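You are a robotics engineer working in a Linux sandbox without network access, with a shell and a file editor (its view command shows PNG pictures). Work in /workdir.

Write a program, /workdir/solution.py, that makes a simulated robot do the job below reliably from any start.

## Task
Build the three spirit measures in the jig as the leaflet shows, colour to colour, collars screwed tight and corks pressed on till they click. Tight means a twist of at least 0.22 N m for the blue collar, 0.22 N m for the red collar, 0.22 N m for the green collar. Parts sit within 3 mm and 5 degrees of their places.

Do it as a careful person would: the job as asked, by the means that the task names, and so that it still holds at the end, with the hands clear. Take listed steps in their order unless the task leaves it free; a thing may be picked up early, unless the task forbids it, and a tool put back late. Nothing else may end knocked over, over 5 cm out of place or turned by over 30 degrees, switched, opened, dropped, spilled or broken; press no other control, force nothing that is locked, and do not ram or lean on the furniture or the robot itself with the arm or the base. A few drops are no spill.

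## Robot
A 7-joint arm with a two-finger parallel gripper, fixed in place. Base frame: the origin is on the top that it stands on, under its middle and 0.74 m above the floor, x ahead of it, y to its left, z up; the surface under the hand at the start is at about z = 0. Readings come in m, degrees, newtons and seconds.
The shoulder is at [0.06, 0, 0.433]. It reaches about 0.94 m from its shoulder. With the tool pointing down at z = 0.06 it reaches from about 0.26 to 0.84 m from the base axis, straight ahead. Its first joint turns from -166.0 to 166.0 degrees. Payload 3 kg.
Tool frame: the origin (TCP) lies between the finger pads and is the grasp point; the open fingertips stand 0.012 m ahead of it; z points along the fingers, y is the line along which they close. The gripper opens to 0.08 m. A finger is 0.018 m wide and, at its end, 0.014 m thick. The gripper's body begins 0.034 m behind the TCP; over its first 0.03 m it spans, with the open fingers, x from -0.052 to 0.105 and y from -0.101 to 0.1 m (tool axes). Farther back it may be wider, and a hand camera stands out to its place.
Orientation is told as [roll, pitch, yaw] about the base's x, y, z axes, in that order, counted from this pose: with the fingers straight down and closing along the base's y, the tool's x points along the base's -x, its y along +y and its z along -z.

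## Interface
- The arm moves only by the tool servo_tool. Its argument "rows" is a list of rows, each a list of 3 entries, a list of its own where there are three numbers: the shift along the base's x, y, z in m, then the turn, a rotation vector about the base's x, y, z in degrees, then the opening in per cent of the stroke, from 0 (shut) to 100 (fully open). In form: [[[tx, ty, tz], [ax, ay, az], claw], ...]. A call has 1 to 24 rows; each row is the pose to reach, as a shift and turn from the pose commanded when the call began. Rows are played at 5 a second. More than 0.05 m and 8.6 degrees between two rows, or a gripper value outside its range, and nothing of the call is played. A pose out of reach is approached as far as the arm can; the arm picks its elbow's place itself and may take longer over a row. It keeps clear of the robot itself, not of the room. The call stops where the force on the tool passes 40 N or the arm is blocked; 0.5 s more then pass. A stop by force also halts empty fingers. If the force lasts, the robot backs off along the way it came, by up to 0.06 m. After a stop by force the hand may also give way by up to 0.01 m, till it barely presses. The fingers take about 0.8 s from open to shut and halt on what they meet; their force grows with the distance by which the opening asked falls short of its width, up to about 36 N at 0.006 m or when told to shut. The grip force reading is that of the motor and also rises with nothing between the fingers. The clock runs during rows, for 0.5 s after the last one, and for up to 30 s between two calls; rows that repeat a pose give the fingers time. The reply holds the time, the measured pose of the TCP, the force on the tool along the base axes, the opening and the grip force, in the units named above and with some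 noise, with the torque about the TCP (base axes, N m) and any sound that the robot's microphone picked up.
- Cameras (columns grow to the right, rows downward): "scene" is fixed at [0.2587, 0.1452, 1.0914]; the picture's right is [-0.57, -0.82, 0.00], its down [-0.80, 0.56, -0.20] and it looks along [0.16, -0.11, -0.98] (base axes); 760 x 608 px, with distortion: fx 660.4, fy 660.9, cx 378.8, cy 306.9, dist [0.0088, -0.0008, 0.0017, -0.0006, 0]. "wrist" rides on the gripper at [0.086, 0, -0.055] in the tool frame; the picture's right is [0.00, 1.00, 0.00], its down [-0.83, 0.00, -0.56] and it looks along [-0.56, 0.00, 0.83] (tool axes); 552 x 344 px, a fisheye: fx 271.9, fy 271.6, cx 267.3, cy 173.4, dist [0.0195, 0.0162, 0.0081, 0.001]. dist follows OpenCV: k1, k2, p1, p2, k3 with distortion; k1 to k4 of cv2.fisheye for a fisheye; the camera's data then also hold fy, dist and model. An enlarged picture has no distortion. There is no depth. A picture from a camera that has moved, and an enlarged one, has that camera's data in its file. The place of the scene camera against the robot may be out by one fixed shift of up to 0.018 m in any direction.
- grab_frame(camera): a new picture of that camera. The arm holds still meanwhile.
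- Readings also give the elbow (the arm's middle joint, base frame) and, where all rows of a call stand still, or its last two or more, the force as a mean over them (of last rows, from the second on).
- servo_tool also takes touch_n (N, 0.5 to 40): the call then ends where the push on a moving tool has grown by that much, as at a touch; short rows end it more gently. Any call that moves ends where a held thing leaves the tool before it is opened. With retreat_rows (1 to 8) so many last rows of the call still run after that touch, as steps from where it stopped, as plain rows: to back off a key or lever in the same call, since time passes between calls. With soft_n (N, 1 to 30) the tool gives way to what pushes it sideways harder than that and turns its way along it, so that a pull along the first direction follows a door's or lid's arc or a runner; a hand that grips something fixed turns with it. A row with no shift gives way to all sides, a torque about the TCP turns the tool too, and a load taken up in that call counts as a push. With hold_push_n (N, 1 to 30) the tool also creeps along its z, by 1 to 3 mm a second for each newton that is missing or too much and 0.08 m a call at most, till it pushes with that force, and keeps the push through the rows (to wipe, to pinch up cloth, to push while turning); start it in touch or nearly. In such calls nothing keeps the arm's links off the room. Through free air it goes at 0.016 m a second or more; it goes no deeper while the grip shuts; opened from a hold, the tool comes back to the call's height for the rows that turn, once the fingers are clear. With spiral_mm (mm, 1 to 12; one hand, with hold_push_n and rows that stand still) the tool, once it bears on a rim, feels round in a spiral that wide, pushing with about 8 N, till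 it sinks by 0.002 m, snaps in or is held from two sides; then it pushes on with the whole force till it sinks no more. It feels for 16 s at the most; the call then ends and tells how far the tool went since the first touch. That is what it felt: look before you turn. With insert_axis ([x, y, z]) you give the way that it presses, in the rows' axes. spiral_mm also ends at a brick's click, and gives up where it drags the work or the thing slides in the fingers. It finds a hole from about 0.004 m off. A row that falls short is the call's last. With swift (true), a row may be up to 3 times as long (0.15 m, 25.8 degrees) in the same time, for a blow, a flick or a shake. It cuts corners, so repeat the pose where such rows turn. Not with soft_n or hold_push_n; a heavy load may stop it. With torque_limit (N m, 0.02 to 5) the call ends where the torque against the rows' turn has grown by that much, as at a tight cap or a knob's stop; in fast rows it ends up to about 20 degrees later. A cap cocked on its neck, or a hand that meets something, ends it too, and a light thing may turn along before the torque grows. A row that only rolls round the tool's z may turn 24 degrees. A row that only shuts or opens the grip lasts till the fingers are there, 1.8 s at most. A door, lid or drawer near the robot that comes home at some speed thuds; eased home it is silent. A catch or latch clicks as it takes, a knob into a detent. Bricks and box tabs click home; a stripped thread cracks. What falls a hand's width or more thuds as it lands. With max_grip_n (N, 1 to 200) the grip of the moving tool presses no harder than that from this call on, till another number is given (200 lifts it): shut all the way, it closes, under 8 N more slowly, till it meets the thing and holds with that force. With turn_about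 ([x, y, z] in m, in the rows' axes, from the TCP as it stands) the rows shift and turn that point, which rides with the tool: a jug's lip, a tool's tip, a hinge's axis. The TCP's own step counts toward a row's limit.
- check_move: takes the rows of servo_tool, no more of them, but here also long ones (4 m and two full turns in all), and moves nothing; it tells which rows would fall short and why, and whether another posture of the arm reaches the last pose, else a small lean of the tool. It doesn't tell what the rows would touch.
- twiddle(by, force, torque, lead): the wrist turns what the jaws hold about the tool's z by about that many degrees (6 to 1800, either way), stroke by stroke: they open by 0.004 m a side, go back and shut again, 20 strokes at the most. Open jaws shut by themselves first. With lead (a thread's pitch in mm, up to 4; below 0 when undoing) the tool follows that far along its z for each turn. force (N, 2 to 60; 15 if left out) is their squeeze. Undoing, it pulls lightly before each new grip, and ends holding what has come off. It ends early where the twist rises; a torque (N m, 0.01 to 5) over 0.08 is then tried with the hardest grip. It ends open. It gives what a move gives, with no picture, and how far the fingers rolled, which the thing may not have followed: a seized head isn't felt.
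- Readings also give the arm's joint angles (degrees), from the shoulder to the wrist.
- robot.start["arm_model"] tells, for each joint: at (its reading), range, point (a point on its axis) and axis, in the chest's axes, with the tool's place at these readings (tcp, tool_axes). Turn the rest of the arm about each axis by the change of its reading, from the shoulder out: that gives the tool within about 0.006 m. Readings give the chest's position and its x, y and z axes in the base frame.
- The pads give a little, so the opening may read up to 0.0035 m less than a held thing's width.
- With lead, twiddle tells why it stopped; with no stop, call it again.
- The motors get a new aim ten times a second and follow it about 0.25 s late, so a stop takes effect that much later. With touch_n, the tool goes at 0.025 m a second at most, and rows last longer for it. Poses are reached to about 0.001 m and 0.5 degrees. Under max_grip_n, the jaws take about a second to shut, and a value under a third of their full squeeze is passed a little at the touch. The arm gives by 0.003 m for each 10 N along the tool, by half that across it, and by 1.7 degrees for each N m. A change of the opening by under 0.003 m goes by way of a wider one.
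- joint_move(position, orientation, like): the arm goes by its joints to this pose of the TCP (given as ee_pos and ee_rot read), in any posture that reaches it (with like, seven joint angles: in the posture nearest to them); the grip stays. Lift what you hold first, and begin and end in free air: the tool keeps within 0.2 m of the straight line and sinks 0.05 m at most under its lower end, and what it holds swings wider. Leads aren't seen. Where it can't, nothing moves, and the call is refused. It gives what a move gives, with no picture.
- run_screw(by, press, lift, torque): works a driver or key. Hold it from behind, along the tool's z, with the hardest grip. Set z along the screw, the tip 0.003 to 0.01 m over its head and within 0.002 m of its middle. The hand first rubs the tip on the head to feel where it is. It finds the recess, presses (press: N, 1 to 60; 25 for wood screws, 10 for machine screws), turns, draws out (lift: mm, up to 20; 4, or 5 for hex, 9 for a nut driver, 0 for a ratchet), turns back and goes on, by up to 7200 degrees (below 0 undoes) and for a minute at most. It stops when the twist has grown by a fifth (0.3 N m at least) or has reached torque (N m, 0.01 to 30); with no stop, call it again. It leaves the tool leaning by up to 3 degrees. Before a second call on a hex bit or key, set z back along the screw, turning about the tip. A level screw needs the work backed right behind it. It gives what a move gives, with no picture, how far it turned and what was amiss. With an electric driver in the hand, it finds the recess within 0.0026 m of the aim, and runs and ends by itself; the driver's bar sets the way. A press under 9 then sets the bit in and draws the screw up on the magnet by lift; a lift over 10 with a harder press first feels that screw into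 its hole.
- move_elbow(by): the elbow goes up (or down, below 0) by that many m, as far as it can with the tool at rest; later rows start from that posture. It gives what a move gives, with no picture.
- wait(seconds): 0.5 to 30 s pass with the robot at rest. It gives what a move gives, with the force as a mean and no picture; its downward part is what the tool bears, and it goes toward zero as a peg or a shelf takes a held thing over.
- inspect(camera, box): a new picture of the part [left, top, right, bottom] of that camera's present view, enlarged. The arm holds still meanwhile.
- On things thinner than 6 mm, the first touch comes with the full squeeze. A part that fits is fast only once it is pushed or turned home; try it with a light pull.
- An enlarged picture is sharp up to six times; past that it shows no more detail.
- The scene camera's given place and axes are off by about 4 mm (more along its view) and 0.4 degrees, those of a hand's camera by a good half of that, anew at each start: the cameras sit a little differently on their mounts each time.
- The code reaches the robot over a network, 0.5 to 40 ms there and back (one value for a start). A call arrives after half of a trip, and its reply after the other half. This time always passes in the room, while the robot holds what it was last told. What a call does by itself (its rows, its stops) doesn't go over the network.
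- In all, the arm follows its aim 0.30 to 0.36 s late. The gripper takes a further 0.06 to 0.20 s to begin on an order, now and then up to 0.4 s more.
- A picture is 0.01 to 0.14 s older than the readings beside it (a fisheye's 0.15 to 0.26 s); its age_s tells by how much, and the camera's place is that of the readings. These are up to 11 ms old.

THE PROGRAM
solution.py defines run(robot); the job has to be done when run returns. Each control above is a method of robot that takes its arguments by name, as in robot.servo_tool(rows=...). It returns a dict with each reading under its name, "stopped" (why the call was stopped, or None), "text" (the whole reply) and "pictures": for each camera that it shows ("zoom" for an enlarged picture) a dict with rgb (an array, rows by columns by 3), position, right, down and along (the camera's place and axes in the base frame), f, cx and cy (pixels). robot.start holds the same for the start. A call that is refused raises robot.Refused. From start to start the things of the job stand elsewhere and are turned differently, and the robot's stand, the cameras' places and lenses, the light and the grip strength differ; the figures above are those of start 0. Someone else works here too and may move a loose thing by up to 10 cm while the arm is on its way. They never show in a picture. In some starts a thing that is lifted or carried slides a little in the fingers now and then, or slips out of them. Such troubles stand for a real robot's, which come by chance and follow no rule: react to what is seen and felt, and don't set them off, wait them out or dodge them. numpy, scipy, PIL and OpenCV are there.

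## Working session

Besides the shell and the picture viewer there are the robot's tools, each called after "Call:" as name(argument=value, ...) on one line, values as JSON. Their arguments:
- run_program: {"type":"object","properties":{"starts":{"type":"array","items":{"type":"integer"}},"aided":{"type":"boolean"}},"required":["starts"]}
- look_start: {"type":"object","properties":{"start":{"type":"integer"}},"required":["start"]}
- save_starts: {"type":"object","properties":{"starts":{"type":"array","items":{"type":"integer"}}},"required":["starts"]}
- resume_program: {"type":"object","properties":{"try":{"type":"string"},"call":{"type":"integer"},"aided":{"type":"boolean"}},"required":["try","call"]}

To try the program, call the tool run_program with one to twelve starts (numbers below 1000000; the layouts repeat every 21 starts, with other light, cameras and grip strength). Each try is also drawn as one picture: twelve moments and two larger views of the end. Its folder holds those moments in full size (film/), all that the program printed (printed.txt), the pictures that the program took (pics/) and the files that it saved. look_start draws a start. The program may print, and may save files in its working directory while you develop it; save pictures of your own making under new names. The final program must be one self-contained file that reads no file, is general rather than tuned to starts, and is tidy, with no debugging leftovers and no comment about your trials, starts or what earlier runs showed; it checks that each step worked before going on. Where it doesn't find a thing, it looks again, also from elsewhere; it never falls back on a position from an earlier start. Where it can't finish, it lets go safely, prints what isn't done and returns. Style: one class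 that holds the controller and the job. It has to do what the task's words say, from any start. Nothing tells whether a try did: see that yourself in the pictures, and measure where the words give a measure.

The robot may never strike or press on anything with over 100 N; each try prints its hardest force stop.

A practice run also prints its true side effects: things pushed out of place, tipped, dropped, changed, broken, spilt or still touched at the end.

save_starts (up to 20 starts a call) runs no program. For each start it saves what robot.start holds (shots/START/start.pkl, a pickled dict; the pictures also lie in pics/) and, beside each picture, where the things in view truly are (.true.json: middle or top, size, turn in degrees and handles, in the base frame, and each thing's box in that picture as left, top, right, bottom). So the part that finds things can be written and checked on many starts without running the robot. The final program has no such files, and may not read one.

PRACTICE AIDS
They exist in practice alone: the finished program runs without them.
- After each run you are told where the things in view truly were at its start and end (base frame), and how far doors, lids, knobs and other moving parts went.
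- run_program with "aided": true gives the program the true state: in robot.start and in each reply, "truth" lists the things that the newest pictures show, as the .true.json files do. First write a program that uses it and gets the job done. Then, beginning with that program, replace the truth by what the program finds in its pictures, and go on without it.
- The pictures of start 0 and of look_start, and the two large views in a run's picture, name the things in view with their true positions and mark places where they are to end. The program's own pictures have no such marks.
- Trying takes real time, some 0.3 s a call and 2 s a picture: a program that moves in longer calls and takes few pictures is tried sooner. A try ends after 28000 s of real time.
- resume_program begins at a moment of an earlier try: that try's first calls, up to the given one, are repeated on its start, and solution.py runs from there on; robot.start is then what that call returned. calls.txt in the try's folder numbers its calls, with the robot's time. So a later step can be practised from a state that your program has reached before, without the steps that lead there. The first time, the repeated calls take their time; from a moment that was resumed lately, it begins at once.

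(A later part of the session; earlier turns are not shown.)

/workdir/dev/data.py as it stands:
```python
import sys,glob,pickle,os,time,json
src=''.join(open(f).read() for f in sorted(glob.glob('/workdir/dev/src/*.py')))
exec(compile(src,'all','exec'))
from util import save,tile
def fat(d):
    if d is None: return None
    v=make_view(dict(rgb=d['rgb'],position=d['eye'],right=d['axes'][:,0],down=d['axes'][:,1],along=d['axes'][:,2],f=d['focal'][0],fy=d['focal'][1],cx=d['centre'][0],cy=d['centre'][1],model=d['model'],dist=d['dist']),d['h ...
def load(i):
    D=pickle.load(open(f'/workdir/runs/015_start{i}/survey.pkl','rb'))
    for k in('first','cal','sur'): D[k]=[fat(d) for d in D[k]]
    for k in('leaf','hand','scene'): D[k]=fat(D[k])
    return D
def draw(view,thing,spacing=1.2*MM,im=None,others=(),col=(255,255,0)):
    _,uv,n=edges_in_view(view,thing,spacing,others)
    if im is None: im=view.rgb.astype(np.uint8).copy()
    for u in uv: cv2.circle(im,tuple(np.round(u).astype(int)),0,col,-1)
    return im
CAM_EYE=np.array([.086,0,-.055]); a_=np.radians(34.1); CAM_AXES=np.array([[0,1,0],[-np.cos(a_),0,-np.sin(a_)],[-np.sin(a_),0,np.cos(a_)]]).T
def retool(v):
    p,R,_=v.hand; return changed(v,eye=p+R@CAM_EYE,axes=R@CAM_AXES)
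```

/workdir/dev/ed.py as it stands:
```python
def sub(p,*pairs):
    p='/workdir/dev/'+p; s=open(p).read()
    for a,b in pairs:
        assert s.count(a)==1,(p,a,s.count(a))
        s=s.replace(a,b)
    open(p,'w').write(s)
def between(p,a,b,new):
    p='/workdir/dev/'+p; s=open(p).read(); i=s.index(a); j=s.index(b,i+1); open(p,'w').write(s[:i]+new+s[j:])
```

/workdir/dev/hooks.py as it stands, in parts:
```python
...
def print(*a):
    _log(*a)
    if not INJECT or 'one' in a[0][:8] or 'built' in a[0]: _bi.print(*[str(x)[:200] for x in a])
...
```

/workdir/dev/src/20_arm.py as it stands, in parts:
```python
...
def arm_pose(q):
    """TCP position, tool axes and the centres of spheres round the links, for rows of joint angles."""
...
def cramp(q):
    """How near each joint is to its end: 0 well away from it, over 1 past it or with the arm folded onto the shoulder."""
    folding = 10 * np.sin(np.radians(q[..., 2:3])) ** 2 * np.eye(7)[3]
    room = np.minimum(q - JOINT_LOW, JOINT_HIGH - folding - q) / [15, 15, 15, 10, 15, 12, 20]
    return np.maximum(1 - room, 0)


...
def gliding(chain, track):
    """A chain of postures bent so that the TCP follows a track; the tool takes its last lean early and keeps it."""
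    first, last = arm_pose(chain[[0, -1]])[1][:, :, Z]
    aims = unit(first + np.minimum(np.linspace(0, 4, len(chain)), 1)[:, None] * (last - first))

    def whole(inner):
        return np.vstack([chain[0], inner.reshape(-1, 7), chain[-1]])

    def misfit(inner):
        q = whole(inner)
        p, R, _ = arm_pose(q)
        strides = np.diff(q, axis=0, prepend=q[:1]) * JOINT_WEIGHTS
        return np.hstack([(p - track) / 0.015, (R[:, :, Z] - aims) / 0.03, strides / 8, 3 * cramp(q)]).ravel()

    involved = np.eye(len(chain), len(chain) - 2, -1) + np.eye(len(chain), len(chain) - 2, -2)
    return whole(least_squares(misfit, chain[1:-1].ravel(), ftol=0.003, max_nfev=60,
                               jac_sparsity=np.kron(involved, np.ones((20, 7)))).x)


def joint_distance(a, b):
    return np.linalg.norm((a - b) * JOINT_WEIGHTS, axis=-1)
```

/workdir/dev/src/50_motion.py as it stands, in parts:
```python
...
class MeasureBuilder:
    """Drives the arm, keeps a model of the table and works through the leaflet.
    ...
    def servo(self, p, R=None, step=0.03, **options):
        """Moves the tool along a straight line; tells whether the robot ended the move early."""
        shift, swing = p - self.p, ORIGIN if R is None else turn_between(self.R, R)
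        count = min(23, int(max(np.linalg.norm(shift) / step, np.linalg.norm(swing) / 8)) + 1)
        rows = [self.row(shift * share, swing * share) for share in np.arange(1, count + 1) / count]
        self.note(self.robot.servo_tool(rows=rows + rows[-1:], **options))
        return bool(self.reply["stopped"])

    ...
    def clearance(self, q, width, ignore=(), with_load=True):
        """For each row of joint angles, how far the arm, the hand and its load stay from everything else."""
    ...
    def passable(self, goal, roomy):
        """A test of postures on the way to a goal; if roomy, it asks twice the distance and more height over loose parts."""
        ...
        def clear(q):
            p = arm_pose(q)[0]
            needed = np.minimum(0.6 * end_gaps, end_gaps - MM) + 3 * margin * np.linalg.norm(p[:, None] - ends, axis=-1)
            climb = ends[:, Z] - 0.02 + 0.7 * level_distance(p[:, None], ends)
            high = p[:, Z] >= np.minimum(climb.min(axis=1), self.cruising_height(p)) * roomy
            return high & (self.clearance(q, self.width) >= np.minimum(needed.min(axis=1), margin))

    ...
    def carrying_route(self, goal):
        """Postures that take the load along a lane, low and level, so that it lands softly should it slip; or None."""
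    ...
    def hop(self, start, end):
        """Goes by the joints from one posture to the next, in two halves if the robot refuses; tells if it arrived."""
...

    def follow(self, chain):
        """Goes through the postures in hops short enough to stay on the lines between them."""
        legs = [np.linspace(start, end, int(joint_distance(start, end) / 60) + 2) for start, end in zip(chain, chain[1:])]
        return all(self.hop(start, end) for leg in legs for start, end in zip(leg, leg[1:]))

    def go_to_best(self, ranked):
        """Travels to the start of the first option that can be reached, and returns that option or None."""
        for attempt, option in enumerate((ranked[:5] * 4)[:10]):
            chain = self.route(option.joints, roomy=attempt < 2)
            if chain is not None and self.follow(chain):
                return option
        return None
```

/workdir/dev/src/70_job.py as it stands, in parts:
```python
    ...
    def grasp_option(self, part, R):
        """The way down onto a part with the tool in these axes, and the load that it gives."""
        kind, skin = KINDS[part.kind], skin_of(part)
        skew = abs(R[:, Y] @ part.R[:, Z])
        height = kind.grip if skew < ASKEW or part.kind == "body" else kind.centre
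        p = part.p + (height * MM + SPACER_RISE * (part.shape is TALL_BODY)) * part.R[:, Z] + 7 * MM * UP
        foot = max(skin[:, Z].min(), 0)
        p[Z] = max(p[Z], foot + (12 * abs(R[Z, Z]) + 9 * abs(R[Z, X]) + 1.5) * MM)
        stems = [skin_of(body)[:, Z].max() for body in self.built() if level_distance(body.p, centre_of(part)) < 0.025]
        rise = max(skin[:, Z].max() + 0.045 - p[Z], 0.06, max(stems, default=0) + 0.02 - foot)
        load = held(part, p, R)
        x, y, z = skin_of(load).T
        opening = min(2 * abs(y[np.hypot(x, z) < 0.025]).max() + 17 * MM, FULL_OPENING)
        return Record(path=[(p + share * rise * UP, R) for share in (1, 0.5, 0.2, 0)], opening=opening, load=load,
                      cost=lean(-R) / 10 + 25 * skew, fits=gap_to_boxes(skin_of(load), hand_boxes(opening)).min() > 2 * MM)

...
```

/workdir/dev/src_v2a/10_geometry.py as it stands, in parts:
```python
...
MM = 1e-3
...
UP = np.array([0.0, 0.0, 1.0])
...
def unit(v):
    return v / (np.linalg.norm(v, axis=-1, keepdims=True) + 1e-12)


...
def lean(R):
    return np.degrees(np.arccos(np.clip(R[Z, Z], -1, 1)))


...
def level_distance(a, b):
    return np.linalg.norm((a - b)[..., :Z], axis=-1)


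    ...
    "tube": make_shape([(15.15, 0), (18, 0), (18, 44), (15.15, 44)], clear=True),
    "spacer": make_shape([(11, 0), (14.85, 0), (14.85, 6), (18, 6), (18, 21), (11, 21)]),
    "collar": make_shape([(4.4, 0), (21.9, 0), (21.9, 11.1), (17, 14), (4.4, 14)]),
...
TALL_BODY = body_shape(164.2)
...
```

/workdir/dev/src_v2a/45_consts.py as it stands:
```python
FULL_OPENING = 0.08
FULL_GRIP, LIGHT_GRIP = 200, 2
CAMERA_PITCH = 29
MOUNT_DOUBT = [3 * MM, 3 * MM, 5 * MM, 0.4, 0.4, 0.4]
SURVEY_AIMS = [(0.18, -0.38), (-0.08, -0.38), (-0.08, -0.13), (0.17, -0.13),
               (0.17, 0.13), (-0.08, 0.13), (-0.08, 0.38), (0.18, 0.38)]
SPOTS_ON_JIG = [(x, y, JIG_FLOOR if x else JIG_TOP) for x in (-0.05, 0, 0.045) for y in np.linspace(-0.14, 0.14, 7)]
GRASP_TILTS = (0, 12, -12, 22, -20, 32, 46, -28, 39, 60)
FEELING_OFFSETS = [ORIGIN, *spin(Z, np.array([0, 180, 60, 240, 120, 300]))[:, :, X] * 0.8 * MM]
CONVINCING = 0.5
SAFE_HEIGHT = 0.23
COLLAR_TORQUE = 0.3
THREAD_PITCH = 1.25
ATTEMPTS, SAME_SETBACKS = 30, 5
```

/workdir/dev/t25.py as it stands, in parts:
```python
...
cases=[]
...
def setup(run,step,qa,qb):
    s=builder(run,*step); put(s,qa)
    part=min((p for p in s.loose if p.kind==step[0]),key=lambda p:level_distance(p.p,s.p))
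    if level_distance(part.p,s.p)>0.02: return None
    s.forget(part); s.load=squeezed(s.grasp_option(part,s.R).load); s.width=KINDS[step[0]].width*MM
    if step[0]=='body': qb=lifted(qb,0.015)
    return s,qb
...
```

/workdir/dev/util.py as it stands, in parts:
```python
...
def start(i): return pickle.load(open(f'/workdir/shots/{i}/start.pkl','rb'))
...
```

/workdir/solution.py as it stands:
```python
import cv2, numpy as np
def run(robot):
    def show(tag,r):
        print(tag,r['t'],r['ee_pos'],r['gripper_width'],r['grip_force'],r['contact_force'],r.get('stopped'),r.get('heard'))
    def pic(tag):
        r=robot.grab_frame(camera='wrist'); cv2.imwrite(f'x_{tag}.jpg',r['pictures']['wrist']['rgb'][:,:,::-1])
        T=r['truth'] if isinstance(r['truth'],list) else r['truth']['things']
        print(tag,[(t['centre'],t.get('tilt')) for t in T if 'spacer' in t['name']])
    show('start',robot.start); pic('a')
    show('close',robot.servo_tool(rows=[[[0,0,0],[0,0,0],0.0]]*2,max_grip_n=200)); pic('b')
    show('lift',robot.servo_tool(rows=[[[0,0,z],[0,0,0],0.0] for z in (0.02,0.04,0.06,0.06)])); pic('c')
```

```bash
cd /workdir/dev; python - <<'E'
from ed import *
sub('src/20_arm.py',("arm_pose(chain[[0, -1]])[1][:, :, Z]","arm_pose(chain[[0, -1]])[1][:, Z]"),("aims = unit(","ups = unit("),("(R[:, :, Z] - aims)","(R[:, Z] - ups)"))
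E
python t25.py 0 > /tmp/a0.txt & python t25.py 1 > /tmp/a1.txt; wait; cat /tmp/a0.txt /tmp/a1.txt | sort -n | grep NONE | cut -c1-170
cat > t26.py <<'E'
from t25 import *
G=MeasureBuilder.carrying_route.__globals__; g0=G['gliding']; log=[]
def gl(c,t): r=g0(c,t); log.append((r,t.copy())); return r
G['gliding']=gl
for i in map(int,sys.argv[1:]):
    run,step,qa,qb=cases[i]; s,goal=setup(run,step,qa,qb); clear=s.passable(goal, roomy=False); log.clear()
    r=s.carrying_route(goal); print('=====',i,run,step,len(log),r is not None)
    for c,track in log[-1:]:
        p,R,_=arm_pose(c)
        ok=clear(np.vstack(np.linspace(c[:-1], c[1:], 3, False))).reshape(3,-1).all(0)
        g=s.clearance(c,s.width)
        for k in range(len(c)): print(c[k].round(),(p[k]*1e3).round(),((p[k]-track[k])*1e3).round(),'tilt %.0f cramp %.2f gap %.0f'%(lean(R[k]@s.load.R),cramp(c[k]).max(),g[k]*1e3),ok[min(k,len(ok)-1)])
E
python t26.py 0 14 46 18
```

```text
0 start25 body blue NONE [ 87.   8.  10. 152.  -4.  20.  -8.] [ 114.    9.  -68.  157. -157.  -23.  -36.] 2.5s
1 start25 body red NONE [ 83.  29.  -3. 114.   2.  37. -65.] [ 106.    9.  -85.  156. -156.  -27.  -43.] 1.7s
12 start25 spacer red NONE [  -7.   24.  -16.  163. -106.    5.   43.] [  27.    0.  -19.  161. -146.  -22. -119.] 2.3s
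13 start25 collar blue NONE [ -26.   32.   -8.  146. -124.   -5. -119.] [ 103.   10.  -57.  157. -153.  -19. -164.] 1.5s
16 start25 cork blue NONE [  7.  42.   0. 115.   0.  23. -95.] [-11.  10.  75. 158. 152. -22.   4.] 3.1s
18 start25 cork green NONE [ -1.  29.   6. 148. -36.   5.  -2.] [  59.   14.  -57.  150. -150.  -25.   61.] 1.7s
20 start26 body red NONE [  3.  46.  -1.  83.   1.  51. -23.] [ -50.   15.   55.  144.  154.  -29. -171.] 2.2s
21 start26 body green NONE [   7.   29.    7.  117.   -6.   35. -185.] [ -70.   10.   60.  153.  156.  -23. -157.] 2.4s
27 start26 plunger green NONE [ 18.  37.   3. 124.  -5.  18.   1.] [  40.   12.  -67.  154. -151.  -24.   31.] 2.1s
33 start26 collar red NONE [  -7.   30.   14.  157. -131.    9.  -68.] [  39.   17.  -49.  143. -152.  -28.  -59.] 1.1s
36 start26 cork red NONE [-40.  30.  -5. 143.  20.   7.  91.] [-40.  14.  44. 143. 160. -29.  76.] 1.4s
39 start27 body red NONE [ 48.  29.   3. 113.  -2.  38.  22.] [  -9.   14.   61.  146.  154.  -29. -159.] 2.8s
40 start27 body green NONE [  85.   -2.    7.  168.    1.   15. -113.] [  85.    9.  -66.  156. -156.  -23.  -48.] 1.6s
46 start27 tube blue NONE [  -6.   23.  -11.  155. -119.   -5.   25.] [ 54.  -6.   1. 164.   0.  22.  -5.] 1.4s
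61 start30 tube red NONE [ 62.  21.   2. 158. 126.  -1.  88.] [ 64.   4.  -1. 147.   0.  29.  13.] 0.8s
65 start30 cork blue NONE [ -13.   26.   14.  165. -148.   12.  -32.] [ 53.  20.  14. 130.  -9.  30. -56.] 1.5s
69 start1 body green NONE [ 70.  19.  -3. 134.   2.  27.  16.] [   9.   17.   44.  146.  150.  -25. -161.] 2.4s
77 start1 tube red NONE [ 32.  20.  -7. 163. 143.   4.  52.] [ 56.  -8.   0. 163.   0.  25.  16.] 1.9s
78 start1 tube green NONE [  3.  29.  -3. 134.  37.  22.  46.] [ 49. -13.  -4. 167.  -3.  38.  -2.] 0.9s
80 start1 collar blue NONE [ 15.  29. -15. 159. 135.  10.   7.] [ 62.  11.   1. 148.   0.  22.  13.] 1.7s
88 start3 body green NONE [  9.  35.  -3. 105.   3.  40.   4.] [ -44.   15.   43.  149.  152.  -23. -152.] 1.8s
96 start3 tube red NONE [-57.  24.  17. 154. 114.  -7.  25.] [   0.   17.  -12.  134.   30.   84. -167.] 1.8s
97 start3 tube green NONE [ -43.   28.  -15.  154.   33.   -7. -149.] [ -4. -15.  -4. 170.  -6.  37.  -8.] 1.3s
100 start3 collar red NONE [ -59.   30.    7.  153. -122.    4. -140.] [   3.   -4.    2.  167.    0.   17. -161.] 1.3s
107 start7 body green NONE [ -14.   10.   -2.  148.    1.   21. -167.] [  15.   10.  -53.  156. -154.  -20.  -69.] 2.1s
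135 start8 tube green NONE [ 15.  31.  -7. 131.  46.  22.  55.] [  19.   15.    9.  141.   23.   79. -167.] 1.3s
136 start8 spacer red NONE [ -35.   28.   10.  150.  111.   -5. -161.] [  52.   -4.    4.  163.    1.   20. -185.] 2.0s
141 start8 cork green NONE [ 61.  34. -12. 134.  30.  14.  94.] [  12.   11.   13.  151.   35.   64. -164.] 1.1s
===== 0 031_start25 ('body', 'blue') 7 False
[ 87.   8.  10. 152.  -4.  20.  -8.] [  3. 419. 196.] [  0.   0. -72.] tilt 0 cramp 0.00 gap 66 True
[ 89.  -3.   7. 154.  -0.  28.   1.] [ 24. 414. 250.] [-0.  4. -8.] tilt 1 cramp 0.00 gap 77 True
[ 90.  -4.   3. 156.  -1.  27.   9.] [ 46. 401. 247.] [0. 1. 0.] tilt 1 cramp 0.00 gap 81 True
[ 90.  -6.  -2. 158.  -2.  27.  17.] [ 68. 392. 248.] [ 0.  1. -0.] tilt 1 cramp 0.00 gap 90 True
[ 91.  -7.  -6. 160.  -4.  26.  25.] [ 90. 383. 247.] [ 0.  1. -0.] tilt 1 cramp 0.00 gap 89 True
[ 92.  -7. -10. 161.  -6.  26.  33.] [111. 374. 244.] [-0.  1. -1.] tilt 1 cramp 0.01 gap 84 True
[ 93.  -6. -14. 162.  -8.  23.  41.] [124. 361. 231.] [ 1.  7. -1.] tilt 1 cramp 0.21 gap 76 True
[ 95.  -5. -18. 165. -11.  20.  47.] [135. 345. 214.] [ 3. 13. -2.] tilt 2 cramp 0.47 gap 66 True
[ 96.  -1. -25. 168. -29.  11.  48.] [144. 322. 189.] [  3.  12. -22.] tilt 6 cramp 0.87 gap 51 True
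[ 98.  13. -40. 164. -84.  -9.  46.] [141. 286. 152.] [ -8.  -3. -56.] tilt 6 cramp 0.75 gap 30 True
[ 111.   17.  -56.  156. -124.  -20.   45.] [155. 260. 175.] [ -3.  -7. -25.] tilt 4 cramp 0.25 gap 28 True
[ 124.   12.  -70.  152. -147.  -26.   38.] [171. 245. 218.] [  5.   1. -46.] tilt 3 cramp 0.76 gap 27 True
[ 132.   10.  -82.  149. -154.  -32.   22.] [195. 241. 249.] [ 20.  18. -94.] tilt 3 cramp 1.29 gap 43 True
[ 129.   10.  -83.  150. -155.  -33.   -2.] [209. 222. 248.] [  25.   21. -107.] tilt 3 cramp 1.30 gap 28 True
[ 114.    9.  -68.  157. -157.  -23.  -36.] [193. 179. 206.] [   0.    0. -150.] tilt 1 cramp 0.81 gap 9 True
===== 14 031_start25 ('collar', 'red') 5 True
[ -6.  39.  -1. 124.   2.  17. -92.] [598. -69.  77.] [0. 0. 0.] tilt 0 cramp 0.00 gap 78 True
[ -1.  38.  -2. 127.   6.  15. -95.] [584. -39.  76.] [ 1. -0. -1.] tilt 0 cramp 0.00 gap 75 True
[  4.  37.  -3. 130.  10.  13. -97.] [570.  -8.  71.] [0. 0. 0.] tilt 0 cramp 0.00 gap 72 True
[   8.   37.   -4.  132.   14.   11. -100.] [556.  22.  71.] [ 0.  0. -0.] tilt 1 cramp 0.00 gap 61 True
[  13.   36.   -4.  135.   17.   10. -103.] [542.  52.  71.] [ 0.  0. -0.] tilt 1 cramp 0.00 gap 53 True
[  18.   35.   -5.  136.   21.    9. -106.] [527.  82.  71.] [ 0.  0. -0.] tilt 1 cramp 0.00 gap 36 True
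[  23.   35.   -5.  137.   24.    8. -109.] [513. 112.  71.] [-0. -0.  0.] tilt 1 cramp 0.00 gap 32 True
[  28.   34.   -5.  139.   28.    8. -113.] [496. 141.  74.] [-3. -2.  4.] tilt 1 cramp 0.00 gap 40 True
[  32.   27.   -5.  143.   34.    9. -116.] [476. 164. 107.] [ -8.  -9. -14.] tilt 3 cramp 0.00 gap 55 True
[  25.   21.    7.  151.   63.   -0. -120.] [429. 148. 127.] [-23. -17. -62.] tilt 8 cramp 0.00 gap 48 True
[   4.   24.   34.  142.  122.  -20. -125.] [390. 150. 157.] [-31.  -7. -58.] tilt 8 cramp 0.25 gap 44 True
[  -8.   20.   42.  139.  145.  -27. -126.] [372. 144. 198.] [-16.  -4. -31.] tilt 4 cramp 0.81 gap 70 True
[ -16.   17.   50.  143.  147.  -27. -119.] [346. 135. 206.] [-10.  -4. -24.] tilt 3 cramp 0.80 gap 60 True
[ -23.   15.   59.  149.  147.  -25. -107.] [317. 128. 209.] [ -7.  -3. -23.] tilt 2 cramp 0.70 gap 40 True
[-30.  12.  68. 153. 148. -24. -91.] [290. 122. 209.] [ -2.  -1. -24.] tilt 2 cramp 0.59 gap 21 True
[-36.  10.  75. 157. 153. -23. -71.] [260. 114. 208.] [  0.   0. -25.] tilt 1 cramp 0.53 gap 24 True
===== 46 031_start27 ('tube', 'blue') 8 False
[  -6.   23.  -11.  155. -119.   -5.   25.] [322.  -5. 106.] [   0.    0. -116.] tilt 0 cramp 0.00 gap 41 False
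[  3.   0. -10. 172. -60.   3.  35.] [350.  32. 175.] [  20.    6. -109.] tilt 7 cramp 1.13 gap 38 True
[ 18. -17.  -9. 169. -10.  28.  34.] [377.  57. 247.] [ 39.   0. -25.] tilt 2 cramp 0.87 gap 56 True
[ 22. -12.  -6. 168.  -4.  25.  32.] [373.  96. 232.] [27.  8. -1.] tilt 1 cramp 0.75 gap 56 True
[ 25.  -6.  -3. 167.  -2.  20.  29.] [372. 126. 210.] [18.  7.  2.] tilt 1 cramp 0.59 gap 55 True
[ 29.  -2.  -2. 165.  -1.  18.  26.] [373. 156. 201.] [12.  6.  0.] tilt 1 cramp 0.37 gap 57 True
[ 32.   0.  -2. 162.  -0.  18.  22.] [375. 184. 200.] [ 6.  3. -4.] tilt 0 cramp 0.13 gap 62 True
[ 35.   6.  -2. 159.   0.  15.  18.] [377. 211. 180.] [-1. -0.  2.] tilt 0 cramp 0.00 gap 58 True
[ 39.  10.  -2. 156.   1.  14.  13.] [377. 238. 169.] [-5. -3.  8.] tilt 0 cramp 0.00 gap 50 True
[ 42.   5.  -1. 158.   0.  17.   9.] [353. 254. 188.] [-0. -0.  1.] tilt 0 cramp 0.00 gap 65 True
[ 46.  -1.  -1. 160.  -0.  20.   4.] [325. 268. 210.] [ 1.  1. -2.] tilt 0 cramp 0.00 gap 42 True
[ 50.  -4.   0. 162.  -0.  22.  -0.] [297. 282. 222.] [ 2.  3. -2.] tilt 0 cramp 0.09 gap 20 True
[ 54.  -6.   1. 164.   0.  22.  -5.] [265. 292. 224.] [0. 0. 0.] tilt 0 cramp 0.30 gap 21 True
===== 18 031_start25 ('cork', 'green') 7 False
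[ -1.  29.   6. 148. -36.   5.  -2.] [451.  88.  83.] [  0.   0. -58.] tilt 1 cramp 0.00 gap 26 True
[ -1.  17.   8. 155. -31.   8.   8.] [437.  91. 137.] [ -3.   3. -25.] tilt 2 cramp 0.00 gap 33 True
[  6.  13.  -0. 160. -44.   4.  21.] [415.  89. 148.] [-15.   1. -46.] tilt 6 cramp 0.00 gap 34 True
[ 22.  15. -23. 158. -85.  -6.  36.] [386.  83. 150.] [-34.  -5. -77.] tilt 9 cramp 0.00 gap 25 True
[  44.   19.  -43.  142. -138.  -24.   56.] [389.  77. 193.] [-21. -11. -54.] tilt 6 cramp 0.62 gap 46 True
[  57.   16.  -52.  139. -150.  -31.   68.] [391.  82. 231.] [ -8.  -6. -48.] tilt 4 cramp 1.14 gap 74 True
[  63.   15.  -58.  140. -152.  -32.   76.] [385.  80. 240.] [ -6.  -4. -47.] tilt 4 cramp 1.22 gap 75 True
[  65.   15.  -60.  142. -150.  -30.   81.] [374.  76. 233.] [ -8.  -3. -38.] tilt 4 cramp 1.09 gap 61 True
[  64.   16.  -60.  144. -149.  -28.   84.] [363.  72. 223.] [ -9.  -3. -31.] tilt 3 cramp 0.94 gap 46 True
[  63.   16.  -59.  147. -147.  -26.   83.] [352.  68. 211.] [-11.  -2. -18.] tilt 3 cramp 0.76 gap 30 True
[  62.   15.  -59.  148. -147.  -25.   81.] [345.  63. 209.] [ -9.  -2. -21.] tilt 3 cramp 0.70 gap 24 True
[  62.   14.  -59.  149. -147.  -25.   76.] [338.  59. 207.] [ -7.  -2. -22.] tilt 3 cramp 0.64 gap 20 True
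[  61.   14.  -59.  150. -148.  -24.   69.] [332.  54. 205.] [ -4.  -1. -24.] tilt 2 cramp 0.60 gap 19 True
[  59.   14.  -57.  150. -150.  -25.   61.] [327.  51. 204.] [  0.   0. -25.] tilt 1 cramp 0.67 gap 19 True
```

```bash
cd /workdir/dev; python - <<'E'
from ed import *
sub('src/20_arm.py',("3 * cramp(q)]","3 * cramp(q) + 8 * cramp(q) ** 6]"))
E
python t25.py 0 > /tmp/a0.txt & python t25.py 1 > /tmp/a1.txt; wait; cat /tmp/a0.txt /tmp/a1.txt | sort -n | grep NONE | cut -c1-170; cat /tmp/a0.txt /tmp/a1.txt | sort -n | grep -v NONE | awk '$8>8 || $16>30' | cut -c1-170; python - <<'E'
import pickle,glob
d=pickle.load(open(glob.glob('/workdir/shots/*/start.pkl')[0],'rb'))
print([ (j['range']) for j in d['arm_model']['joints']] if 'joints' in d['arm_model'] else d['arm_model'])
E
```

```text
0 start25 body blue NONE [ 87.   8.  10. 152.  -4.  20.  -8.] [ 114.    9.  -68.  157. -157.  -23.  -36.] 2.4s
12 start25 spacer red NONE [  -7.   24.  -16.  163. -106.    5.   43.] [  27.    0.  -19.  161. -146.  -22. -119.] 1.6s
13 start25 collar blue NONE [ -26.   32.   -8.  146. -124.   -5. -119.] [ 103.   10.  -57.  157. -153.  -19. -164.] 1.6s
20 start26 body red NONE [  3.  46.  -1.  83.   1.  51. -23.] [ -50.   15.   55.  144.  154.  -29. -171.] 2.1s
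33 start26 collar red NONE [  -7.   30.   14.  157. -131.    9.  -68.] [  39.   17.  -49.  143. -152.  -28.  -59.] 1.1s
36 start26 cork red NONE [-40.  30.  -5. 143.  20.   7.  91.] [-40.  14.  44. 143. 160. -29.  76.] 2.2s
39 start27 body red NONE [ 48.  29.   3. 113.  -2.  38.  22.] [  -9.   14.   61.  146.  154.  -29. -159.] 2.7s
40 start27 body green NONE [  85.   -2.    7.  168.    1.   15. -113.] [  85.    9.  -66.  156. -156.  -23.  -48.] 3.2s
46 start27 tube blue NONE [  -6.   23.  -11.  155. -119.   -5.   25.] [ 54.  -6.   1. 164.   0.  22.  -5.] 2.5s
65 start30 cork blue NONE [ -13.   26.   14.  165. -148.   12.  -32.] [ 53.  20.  14. 130.  -9.  30. -56.] 2.0s
69 start1 body green NONE [ 70.  19.  -3. 134.   2.  27.  16.] [   9.   17.   44.  146.  150.  -25. -161.] 3.4s
78 start1 tube green NONE [  3.  29.  -3. 134.  37.  22.  46.] [ 49. -13.  -4. 167.  -3.  38.  -2.] 1.0s
96 start3 tube red NONE [-57.  24.  17. 154. 114.  -7.  25.] [   0.   17.  -12.  134.   30.   84. -167.] 1.7s
100 start3 collar red NONE [ -59.   30.    7.  153. -122.    4. -140.] [   3.   -4.    2.  167.    0.   17. -161.] 1.6s
107 start7 body green NONE [ -14.   10.   -2.  148.    1.   21. -167.] [  15.   10.  -53.  156. -154.  -20.  -69.] 2.5s
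135 start8 tube green NONE [ 15.  31.  -7. 131.  46.  22.  55.] [  19.   15.    9.  141.   23.   79. -167.] 1.1s
141 start8 cork green NONE [ 61.  34. -12. 134.  30.  14.  94.] [  12.   11.   13.  151.   35.   64. -164.] 1.5s
1 start25 body red tries 7 n 17 tilt 13.3 zmax 0.23 zmed 0.20 stride 52 bare 0.81 2.1s
2 start25 body green tries 7 n 21 tilt 0.6 zmax 0.34 zmed 0.19 stride 19 bare 0.80 1.5s
3 start25 seal blue tries 3 n 15 tilt 6.3 zmax 0.19 zmed 0.16 stride 33 bare 0.52 0.7s
4 start25 seal red tries 2 n 13 tilt 1.4 zmax 0.21 zmed 0.11 stride 10 bare 0.81 0.3s
5 start25 seal green tries 5 n 18 tilt 0.9 zmax 0.20 zmed 0.15 stride 8 bare 0.84 1.2s
6 start25 plunger blue tries 4 n 14 tilt 1.7 zmax 0.20 zmed 0.18 stride 25 bare 0.74 0.6s
7 start25 plunger red tries 1 n 12 tilt 0.9 zmax 0.22 zmed 0.12 stride 11 bare 0.85 0.2s
8 start25 plunger green tries 7 n 19 tilt 4.9 zmax 0.21 zmed 0.17 stride 25 bare 0.89 1.9s
9 start25 tube blue tries 1 n 10 tilt 0.9 zmax 0.22 zmed 0.17 stride 10 bare 0.70 0.2s
10 start25 tube red tries 2 n 11 tilt 1.7 zmax 0.24 zmed 0.17 stride 13 bare 0.70 0.4s
11 start25 tube green tries 2 n 10 tilt 0.8 zmax 0.23 zmed 0.16 stride 11 bare 0.70 0.3s
14 start25 collar red tries 5 n 16 tilt 10.6 zmax 0.21 zmed 0.08 stride 46 bare 0.82 1.9s
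15 start25 collar green tries 5 n 15 tilt 5.4 zmax 0.19 zmed 0.18 stride 35 bare 0.69 1.5s
16 start25 cork blue tries 8 n 16 tilt 13.4 zmax 0.21 zmed 0.15 stride 52 bare 0.84 1.8s
17 start25 cork red tries 1 n 18 tilt 1.5 zmax 0.22 zmed 0.09 stride 12 bare 0.88 0.3s
18 start25 cork green tries 4 n 14 tilt 10.2 zmax 0.21 zmed 0.20 stride 43 bare 0.36 0.8s
21 start26 body green tries 4 n 18 tilt 19.1 zmax 0.24 zmed 0.19 stride 73 bare 0.75 2.8s
23 start26 seal red tries 1 n 14 tilt 0.5 zmax 0.21 zmed 0.08 stride 10 bare 0.79 0.2s
24 start26 seal green tries 6 n 17 tilt 0.8 zmax 0.24 zmed 0.11 stride 15 bare 0.75 1.4s
26 start26 plunger red tries 1 n 13 tilt 0.4 zmax 0.22 zmed 0.09 stride 12 bare 0.78 0.3s
27 start26 plunger green tries 7 n 15 tilt 21.5 zmax 0.24 zmed 0.15 stride 83 bare 0.71 2.0s
28 start26 tube blue tries 5 n 15 tilt 22.2 zmax 0.26 zmed 0.17 stride 12 bare 0.62 1.2s
29 start26 tube red tries 1 n 10 tilt 1.7 zmax 0.24 zmed 0.15 stride 8 bare 0.74 0.1s
30 start26 tube green tries 1 n 14 tilt 1.1 zmax 0.22 zmed 0.11 stride 13 bare 0.79 0.3s
32 start26 collar blue tries 2 n 17 tilt 1.3 zmax 0.21 zmed 0.09 stride 11 bare 0.90 0.6s
34 start26 collar green tries 5 n 13 tilt 1.9 zmax 0.20 zmed 0.17 stride 19 bare 0.75 1.3s
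35 start26 cork blue tries 3 n 11 tilt 1.2 zmax 0.20 zmed 0.18 stride 11 bare 0.77 0.5s
37 start26 cork green tries 5 n 15 tilt 12.6 zmax 0.21 zmed 0.18 stride 57 bare 0.62 1.3s
42 start27 seal red tries 1 n 10 tilt 0.4 zmax 0.21 zmed 0.13 stride 13 bare 0.63 0.2s
43 start27 seal green tries 5 n 12 tilt 0.7 zmax 0.24 zmed 0.18 stride 20 bare 0.64 1.1s
45 start27 plunger red tries 2 n 12 tilt 1.5 zmax 0.22 zmed 0.13 stride 8 bare 0.73 0.7s
47 start27 tube red tries 1 n 10 tilt 0.8 zmax 0.24 zmed 0.15 stride 8 bare 0.63 0.4s
49 start27 collar blue tries 2 n 16 tilt 2.3 zmax 0.20 zmed 0.09 stride 12 bare 0.87 1.0s
50 start27 collar red tries 3 n 15 tilt 3.3 zmax 0.21 zmed 0.14 stride 18 bare 0.83 1.0s
52 start27 cork red tries 6 n 14 tilt 12.6 zmax 0.22 zmed 0.19 stride 53 bare 0.64 1.7s
53 start30 body red tries 2 n 14 tilt 1.2 zmax 0.34 zmed 0.31 stride 19 bare 0.67 0.4s
54 start30 body green tries 1 n 10 tilt 1.1 zmax 0.21 zmed 0.19 stride 9 bare 0.70 0.2s
56 start30 seal red tries 3 n 11 tilt 0.4 zmax 0.23 zmed 0.18 stride 12 bare 0.70 0.5s
57 start30 seal green tries 2 n 14 tilt 1.0 zmax 0.19 zmed 0.09 stride 15 bare 0.77 0.4s
59 start30 plunger red tries 1 n 13 tilt 11.7 zmax 0.22 zmed 0.14 stride 11 bare 0.83 0.2s
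60 start30 tube blue tries 1 n 11 tilt 0.2 zmax 0.23 zmed 0.16 stride 6 bare 0.77 0.3s
61 start30 tube red tries 7 n 12 tilt 7.6 zmax 0.24 zmed 0.17 stride 21 bare 0.76 1.2s
62 start30 spacer red tries 2 n 16 tilt 1.4 zmax 0.22 zmed 0.11 stride 7 bare 0.84 0.5s
63 start30 collar blue tries 6 n 18 tilt 3.4 zmax 0.21 zmed 0.16 stride 26 bare 0.82 2.4s
64 start30 collar red tries 3 n 10 tilt 0.3 zmax 0.21 zmed 0.18 stride 9 bare 0.70 0.6s
66 start30 cork red tries 3 n 15 tilt 0.7 zmax 0.21 zmed 0.11 stride 7 bare 0.74 0.7s
68 start1 body red tries 1 n 16 tilt 1.4 zmax 0.31 zmed 0.31 stride 21 bare 0.82 0.4s
70 start1 seal blue tries 1 n 9 tilt 0.7 zmax 0.19 zmed 0.13 stride 8 bare 0.71 0.1s
71 start1 seal red tries 3 n 13 tilt 0.4 zmax 0.22 zmed 0.13 stride 13 bare 0.81 0.4s
72 start1 seal green tries 4 n 15 tilt 0.7 zmax 0.23 zmed 0.15 stride 13 bare 0.69 0.5s
73 start1 plunger blue tries 1 n 10 tilt 1.0 zmax 0.20 zmed 0.17 stride 10 bare 0.56 0.1s
74 start1 plunger red tries 1 n 16 tilt 0.6 zmax 0.22 zmed 0.09 stride 12 bare 0.84 0.2s
75 start1 plunger green tries 3 n 20 tilt 1.4 zmax 0.21 zmed 0.07 stride 16 bare 0.86 0.7s
76 start1 tube blue tries 1 n 10 tilt 1.0 zmax 0.22 zmed 0.14 stride 9 bare 0.81 0.1s
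77 start1 tube red tries 7 n 13 tilt 14.8 zmax 0.32 zmed 0.19 stride 59 bare 0.39 1.4s
79 start1 spacer red tries 1 n 9 tilt 0.8 zmax 0.22 zmed 0.20 stride 20 bare 0.50 0.1s
80 start1 collar blue tries 8 n 16 tilt 12.0 zmax 0.24 zmed 0.17 stride 50 bare 0.69 2.0s
81 start1 collar red tries 2 n 16 tilt 1.1 zmax 0.22 zmed 0.10 stride 11 bare 0.84 0.4s
82 start1 collar green tries 5 n 12 tilt 6.6 zmax 0.19 zmed 0.18 stride 44 bare 0.64 1.2s
83 start1 cork blue tries 1 n 17 tilt 0.5 zmax 0.20 zmed 0.08 stride 13 bare 0.88 0.3s
85 start1 cork green tries 3 n 13 tilt 3.1 zmax 0.20 zmed 0.12 stride 20 bare 0.78 0.6s
87 start3 body red tries 1 n 15 tilt 0.6 zmax 0.31 zmed 0.31 stride 17 bare 0.86 0.2s
88 start3 body green tries 4 n 17 tilt 19.9 zmax 0.24 zmed 0.19 stride 74 bare 0.62 1.5s
90 start3 seal red tries 2 n 9 tilt 1.6 zmax 0.22 zmed 0.17 stride 11 bare 0.67 0.3s
91 start3 seal green tries 1 n 14 tilt 0.4 zmax 0.19 zmed 0.07 stride 10 bare 0.79 0.2s
94 start3 plunger green tries 4 n 14 tilt 3.3 zmax 0.20 zmed 0.14 stride 26 bare 0.82 0.6s
95 start3 tube blue tries 1 n 12 tilt 0.2 zmax 0.22 zmed 0.11 stride 8 bare 0.79 0.1s
97 start3 tube green tries 2 n 13 tilt 4.6 zmax 0.25 zmed 0.10 stride 19 bare 0.58 0.5s
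98 start3 spacer red tries 1 n 10 tilt 0.5 zmax 0.22 zmed 0.14 stride 8 bare 0.56 0.1s
99 start3 collar blue tries 2 n 10 tilt 0.2 zmax 0.19 zmed 0.15 stride 8 bare 0.78 0.3s
101 start3 collar green tries 3 n 10 tilt 1.6 zmax 0.20 zmed 0.12 stride 11 bare 0.74 0.5s
102 start3 cork blue tries 1 n 13 tilt 0.4 zmax 0.20 zmed 0.10 stride 7 bare 0.86 0.2s
103 start3 cork red tries 1 n 13 tilt 1.0 zmax 0.22 zmed 0.12 stride 9 bare 0.83 0.2s
104 start3 cork green tries 1 n 15 tilt 0.6 zmax 0.20 zmed 0.09 stride 9 bare 0.86 0.3s
105 start7 body blue tries 3 n 14 tilt 11.4 zmax 0.26 zmed 0.24 stride 53 bare 0.46 0.9s
106 start7 body red tries 2 n 15 tilt 7.8 zmax 0.21 zmed 0.18 stride 35 bare 0.83 0.8s
108 start7 seal blue tries 2 n 10 tilt 0.8 zmax 0.21 zmed 0.16 stride 12 bare 0.78 0.3s
109 start7 seal red tries 2 n 14 tilt 0.5 zmax 0.22 zmed 0.10 stride 11 bare 0.82 0.3s
110 start7 seal green tries 2 n 17 tilt 0.3 zmax 0.19 zmed 0.08 stride 13 bare 0.83 0.5s
112 start7 plunger red tries 3 n 17 tilt 1.9 zmax 0.22 zmed 0.15 stride 15 bare 0.83 0.8s
113 start7 plunger green tries 6 n 18 tilt 11.6 zmax 0.21 zmed 0.11 stride 55 bare 0.65 1.5s
114 start7 tube blue tries 2 n 13 tilt 5.2 zmax 0.25 zmed 0.14 stride 32 bare 0.58 0.4s
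115 start7 tube red tries 1 n 9 tilt 0.8 zmax 0.24 zmed 0.17 stride 9 bare 0.67 0.2s
116 start7 tube green tries 2 n 14 tilt 1.4 zmax 0.23 zmed 0.17 stride 13 bare 0.64 0.5s
118 start7 collar blue tries 2 n 16 tilt 0.6 zmax 0.21 zmed 0.08 stride 12 bare 0.89 0.4s
119 start7 collar red tries 3 n 13 tilt 3.2 zmax 0.21 zmed 0.08 stride 12 bare 0.78 0.5s
120 start7 collar green tries 2 n 11 tilt 2.2 zmax 0.19 zmed 0.12 stride 14 bare 0.77 0.3s
121 start7 cork blue tries 3 n 12 tilt 1.4 zmax 0.20 zmed 0.14 stride 9 bare 0.82 0.6s
122 start7 cork red tries 5 n 14 tilt 7.2 zmax 0.22 zmed 0.18 stride 34 bare 0.74 1.1s
123 start7 cork green tries 5 n 15 tilt 9.2 zmax 0.20 zmed 0.19 stride 43 bare 0.55 1.4s
125 start8 body red tries 2 n 16 tilt 0.7 zmax 0.24 zmed 0.21 stride 17 bare 0.76 0.4s
126 start8 body green tries 2 n 20 tilt 0.7 zmax 0.22 zmed 0.18 stride 17 bare 0.84 0.5s
128 start8 seal red tries 3 n 14 tilt 46.5 zmax 0.20 zmed 0.16 stride 19 bare 0.59 0.4s
129 start8 seal green tries 5 n 18 tilt 1.0 zmax 0.22 zmed 0.18 stride 11 bare 0.76 0.8s
132 start8 plunger green tries 3 n 13 tilt 4.2 zmax 0.20 zmed 0.15 stride 24 bare 0.67 0.7s
133 start8 tube blue tries 1 n 9 tilt 0.5 zmax 0.22 zmed 0.17 stride 8 bare 0.71 0.1s
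136 start8 spacer red tries 8 n 15 tilt 23.9 zmax 0.34 zmed 0.19 stride 94 bare 0.67 1.7s
137 start8 collar blue tries 2 n 13 tilt 0.5 zmax 0.19 zmed 0.09 stride 11 bare 0.78 0.3s
138 start8 collar red tries 2 n 9 tilt 0.9 zmax 0.22 zmed 0.13 stride 11 bare 0.75 0.2s
139 start8 collar green tries 3 n 9 tilt 1.9 zmax 0.19 zmed 0.13 stride 11 bare 0.71 0.4s
140 start8 cork red tries 2 n 14 tilt 0.6 zmax 0.22 zmed 0.10 stride 9 bare 0.85 0.3s
{'at': [12.99, 1.13, 0.13, 146.98, 0.0, 31.89, 13.11], 'range': [[-164.0, 164.0], [-99.0, 99.0], [-164.0, 164.0], [6.0, 174.0], [-164.0, 164.0], [-33.0, 179.0], [-209.0, 119.0]], 'point': [[0.06, 0.0, 0.0], [0.06, 0.0, 0.0], [0.0661, 0.0014, 0.316], [0.1464, 0.0201, 0.3143], [0.4122, 0.0821, 0.0319], [0.4122, 0.0821, 0.0319], [0.4979, 0.1021, -0.0751]], 'axis': [[0.0, 0.0, 1.0], [-0.2248, 0.9744, 0.0], [0.0192, 0.0044, 0.9998], [-0.2271, 0.9739, 0.0], [0.5145, 0.12, -0.849], [-0.2271, 0.9739, 0.0], [0.0, 0.0, -1.0]], 'slides': [False, False, False, False, False, False, False], 'tcp': [0.4979, 0.1021, -0.1751], 'tool_axes': [[-1.0, -0.0002, 0.0], [-0.0002, 1.0, 0.0], [0.0, 0.0, -1.0]]}
```

```bash
cd /workdir/dev; python - <<'E'
from ed import *
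between('src/50_motion.py','    def follow(','        for attempt, option in enumerate','''    def follow(self, chain):
        """Goes through the postures in hops short enough to stay on the lines between them; shorter with a load."""
        stride = 12 if self.load else 60
        legs = [np.linspace(a, b, int(joint_distance(a, b) / stride) + 2) for a, b in zip(chain, chain[1:])]
        return all(self.hop(start, end) for leg in legs for start, end in zip(leg, leg[1:]))

    def go_to_best(self, ranked):
        """Travels to the start of the first option that can be reached, and returns that option or None."""
        for option in ranked[:3] if self.load else ():
            chain = self.carrying_route(option.joints)
            if chain is not None and self.follow(chain):
                return option
''')
sub('src/70_job.py',("""        p = part.p + (height * MM + SPACER_RISE * (part.shape is TALL_BODY)) * part.R[:, Z] + 7 * MM * UP
""","""        back = 7 * MM * UP if level_distance(part.p, SHOULDER) < FAR_OUT else -9 * MM * R[:, Z]
        p = part.p + (height * MM + SPACER_RISE * (part.shape is TALL_BODY)) * part.R[:, Z] + back
"""))
sub('src/45_consts.py',("SAFE_HEIGHT = 0.23\n","SAFE_HEIGHT = 0.23\nFAR_OUT = 0.81\n"))
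sub('src/10_geometry.py',("[(11, 0), (14.85, 0), (14.85, 6),","[(11, 0), (13, 0), (14.85, 2), (14.85, 6),"))
E
cat exp6.py | head -20; cat build.py; cat > exp7.py <<'E'
def EXPERIMENT(b):
    b.servo(np.r_[b.p[:2],0.45])
    q0=b.joints.copy()
    for q4 in (60,48,44,42,40,37,34,30):
        q=np.array([q0[0],40,0,q4,0,25,0.]); t=_S.t
        ok=b.hop(b.joints,q); _bi.print(q4,ok,b.joints,np.round(np.linalg.norm(b.p-SHOULDER),4),_S.t-t)
        if not ok: break
    q=np.array([q0[0],40,0,60,0,25,0.]); b.hop(b.joints,q)
    d=unit(b.p-SHOULDER)
    for k in range(8):
        b.servo(b.p+d*0.008); _bi.print('servo',b.joints,np.round(np.linalg.norm(b.p-SHOULDER),4),[l for l in b.reply['text'].split('\n') if 'short' in l])
    q=np.array([q0[0],10,0,110,0,55,0.]); b.hop(b.joints,q)
    for dq in (1,2,4,8,16,32):
        t=_S.t; p=b.p; q[0]+=dq*(1 if q0[0]<0 else -1); b.hop(b.joints,q); _bi.print('hop',dq,np.linalg.norm(b.p-p).round(3),round(_S.t-t,2))
E
python build.py exp7.py
```

```text
def EXPERIMENT(b):
    b.persist('stock',b.take_stock)
    NAMES=dict(spacer='spacer ring',plunger='plunger',cork='cork',tube='sight tube',collar='collar',seal='seal ring')
    def where(kind,p):
        b.robot.grab_frame(camera='wrist')
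        T=[t for t in _S.truth if NAMES[kind] in t['name']]
        return min(T,key=lambda t:np.linalg.norm(np.array(t['centre'])-p),default=None)
    def room(p): return min(level_distance(p.p,o.p) for o in b.loose if o is not p)-0.3*abs(level_distance(p.p,SHOULDER)-0.5)
    for kind in ('spacer','plunger','cork','tube','collar','seal'):
        part=max((p for p in b.loose if p.kind==kind),key=room); _log('=====',kind,part.p)
        try:
          for i in range(12):
            grip=(200,8)[i%2]
            ways=b.rank(b.grasp_options(part,0),[part]); way=b.go_to_best(ways) if i==0 or level_distance(b.p,part.p)>0.02 else way
            if way is None: break
            R=way.path[0][1]; b.set_opening(way.opening)
            (above,_),*_x,(p,_y)=b.grasp_option(part,R).path
            b.move(above,R); b.move(p+UP*MM,R); b.settle(p,R,0.8*MM); b.set_opening(0,grip); w0=b.width; g0=b.reply['grip_force']; trace=[]
import sys,glob,pickle
src=''.join(open(f).read() for f in sorted(glob.glob('/workdir/dev/src/*.py')))
a=sys.argv[1:]; inj=[x for x in a if '=' in x]; a=[x for x in a if '=' not in x]
if a[:1]!=['clean']:
    h=open('/workdir/dev/hooks.py').read(); r=''
    if len(a)>=3:
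        n,st=pickle.load(open(f'/workdir/runs/{a[0]}/dev.pkl','rb'))['states'][a[1],a[2]]
        r=f'RESUME=({n},({a[1]!r},{a[2]!r}),{pickle.dumps(st)!r})'; print('resume',a[0],'call',n)
    if inj: r+='\nINJECT=dict('+','.join(inj)+')'
    src+=h.replace('#RESUME#',r)
    if len(a) in(1,4): src+=open(a[-1]).read()
open('/workdir/solution.py','w').write(src); compile(src,'s','exec')
```

Call:
run_program(starts=[0])

```text
start 0: the program ran to its end; ended at 4 s after 3 calls; force stops 1, the hardest at 57 N; side effects: none; picture: runs/034_start0/film.png
truly, at the start (base frame, m): blue valve body middle [0.66, 0.263, 0.075], turned 61.0 degrees; seal ring middle [0.453, -0.079, 0.004], turned 134.0 degrees; plunger middle [0.832, 0.21, 0.013], turned 18.0 degrees; sight tube middle [0.273, -0.138, 0.022], turned -71.0 degrees; red valve body middle [0.614, 0.185, 0.082], turned -105.0 degrees; seal ring middle [0.563, 0.032, 0.004], turned 152.0 degrees; plunger middle [0.503, -0.003, 0.013], turned -3.0 degrees; sight tube middle [0.332, -0.256, 0.022], turned -150.0 degrees; spacer ring middle [0.171, -0.242, 0.011], turned 8.0 degrees; green valve body middle [0.697, 0.098, 0.075], turned 35.0 degrees; seal ring middle [0.486, 0.267, 0.004], turned 146.0 degrees; plunger middle [0.412, 0.194, 0.013], turned -152.0 degrees; sight tube middle [0.294, -0.326, 0.022], turned 22.0 degrees; blue collar middle [0.313, 0.169, 0.007], turned 29.0 degrees; blue cork middle [0.422, -0.171, 0.015], turned -133.0 degrees; red collar middle [0.532, -0.127, 0.007], turned 142.0 degrees
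truly, at the end (base frame, m): blue valve body middle [0.66, 0.263, 0.075], turned 61.0 degrees; seal ring middle [0.453, -0.079, 0.004], turned 134.0 degrees; plunger middle [0.832, 0.21, 0.013], turned 18.0 degrees; sight tube middle [0.273, -0.138, 0.022], turned -71.0 degrees; red valve body middle [0.614, 0.185, 0.082], turned -105.0 degrees; seal ring middle [0.563, 0.032, 0.004], turned 152.0 degrees; plunger middle [0.503, -0.003, 0.013], turned -3.0 degrees; sight tube middle [0.332, -0.256, 0.022], turned -150.0 degrees; spacer ring middle [0.171, -0.242, 0.011], turned 8.0 degrees; green valve body middle [0.697, 0.098, 0.075], turned 35.0 degrees; seal ring middle [0.486, 0.267, 0.004], turned 146.0 degrees; plunger middle [0.412, 0.194, 0.013], turned -152.0 degrees; sight tube middle [0.294, -0.326, 0.022], turned 22.0 degrees; blue collar middle [0.313, 0.169, 0.007], turned 29.0 degrees; blue cork middle [0.422, -0.171, 0.015], turned -133.0 degrees; red collar middle [0.532, -0.127, 0.007], turned 142.0 degrees
EXC 3 RuntimeError('a move was stopped: the force on the tool passed its limit at 57 N (the readings are from after the stop); the commanded pose is now the measured one') (1013, 'hop')
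real 4 s cpu 1
```

```bash
cd /workdir/dev; cat > exp7.py <<'E'
def EXPERIMENT(b):
    b.servo(np.r_[b.p[:2],0.45])
    q=b.joints.copy(); q[0]=7; b.hop(b.joints,q)
    for q4 in (90,60,48,44,42,40,37,34,30):
        q=np.array([7,35,0,q4,0,25,0.]); t=_S.t
        ok=b.hop(b.joints,q); _bi.print(q4,ok,b.joints,np.round(np.linalg.norm(b.p-SHOULDER),4),round(_S.t-t,1))
        if not ok: break
    q=np.array([7,35,0,55,0,25,0.]); b.hop(b.joints,q)
    d=unit(b.p-SHOULDER)
    for k in range(6):
        b.servo(b.p+d*0.005); _bi.print('servo',b.joints,np.round(np.linalg.norm(b.p-SHOULDER),4),[l[:100] for l in b.reply['text'].split('\n') if 'short' in l])
    q=np.array([7,0,0,125,0,55,0.]); b.hop(b.joints,q)
    for dq in (1,2,4,-8,16,-32):
        t=_S.t; p=b.p; q[0]+=dq; b.hop(b.joints,q); _bi.print('hop',dq,np.linalg.norm(b.p-p).round(3),round(_S.t-t,2))
E
python - <<'E'
from data import *
for q in ([7,35,0,90,0,25,0.],[7,35,0,30,0,25,0.],[7,0,0,125,0,55,0.]): print(arm_pose(np.array([q]))[0])
E
python build.py exp7.py
```

```text
[[0.84452324 0.09632734 0.35659142]]
[[0.82325447 0.09371587 0.96958779]]
[[0.5884062  0.06488012 0.38932669]]
```

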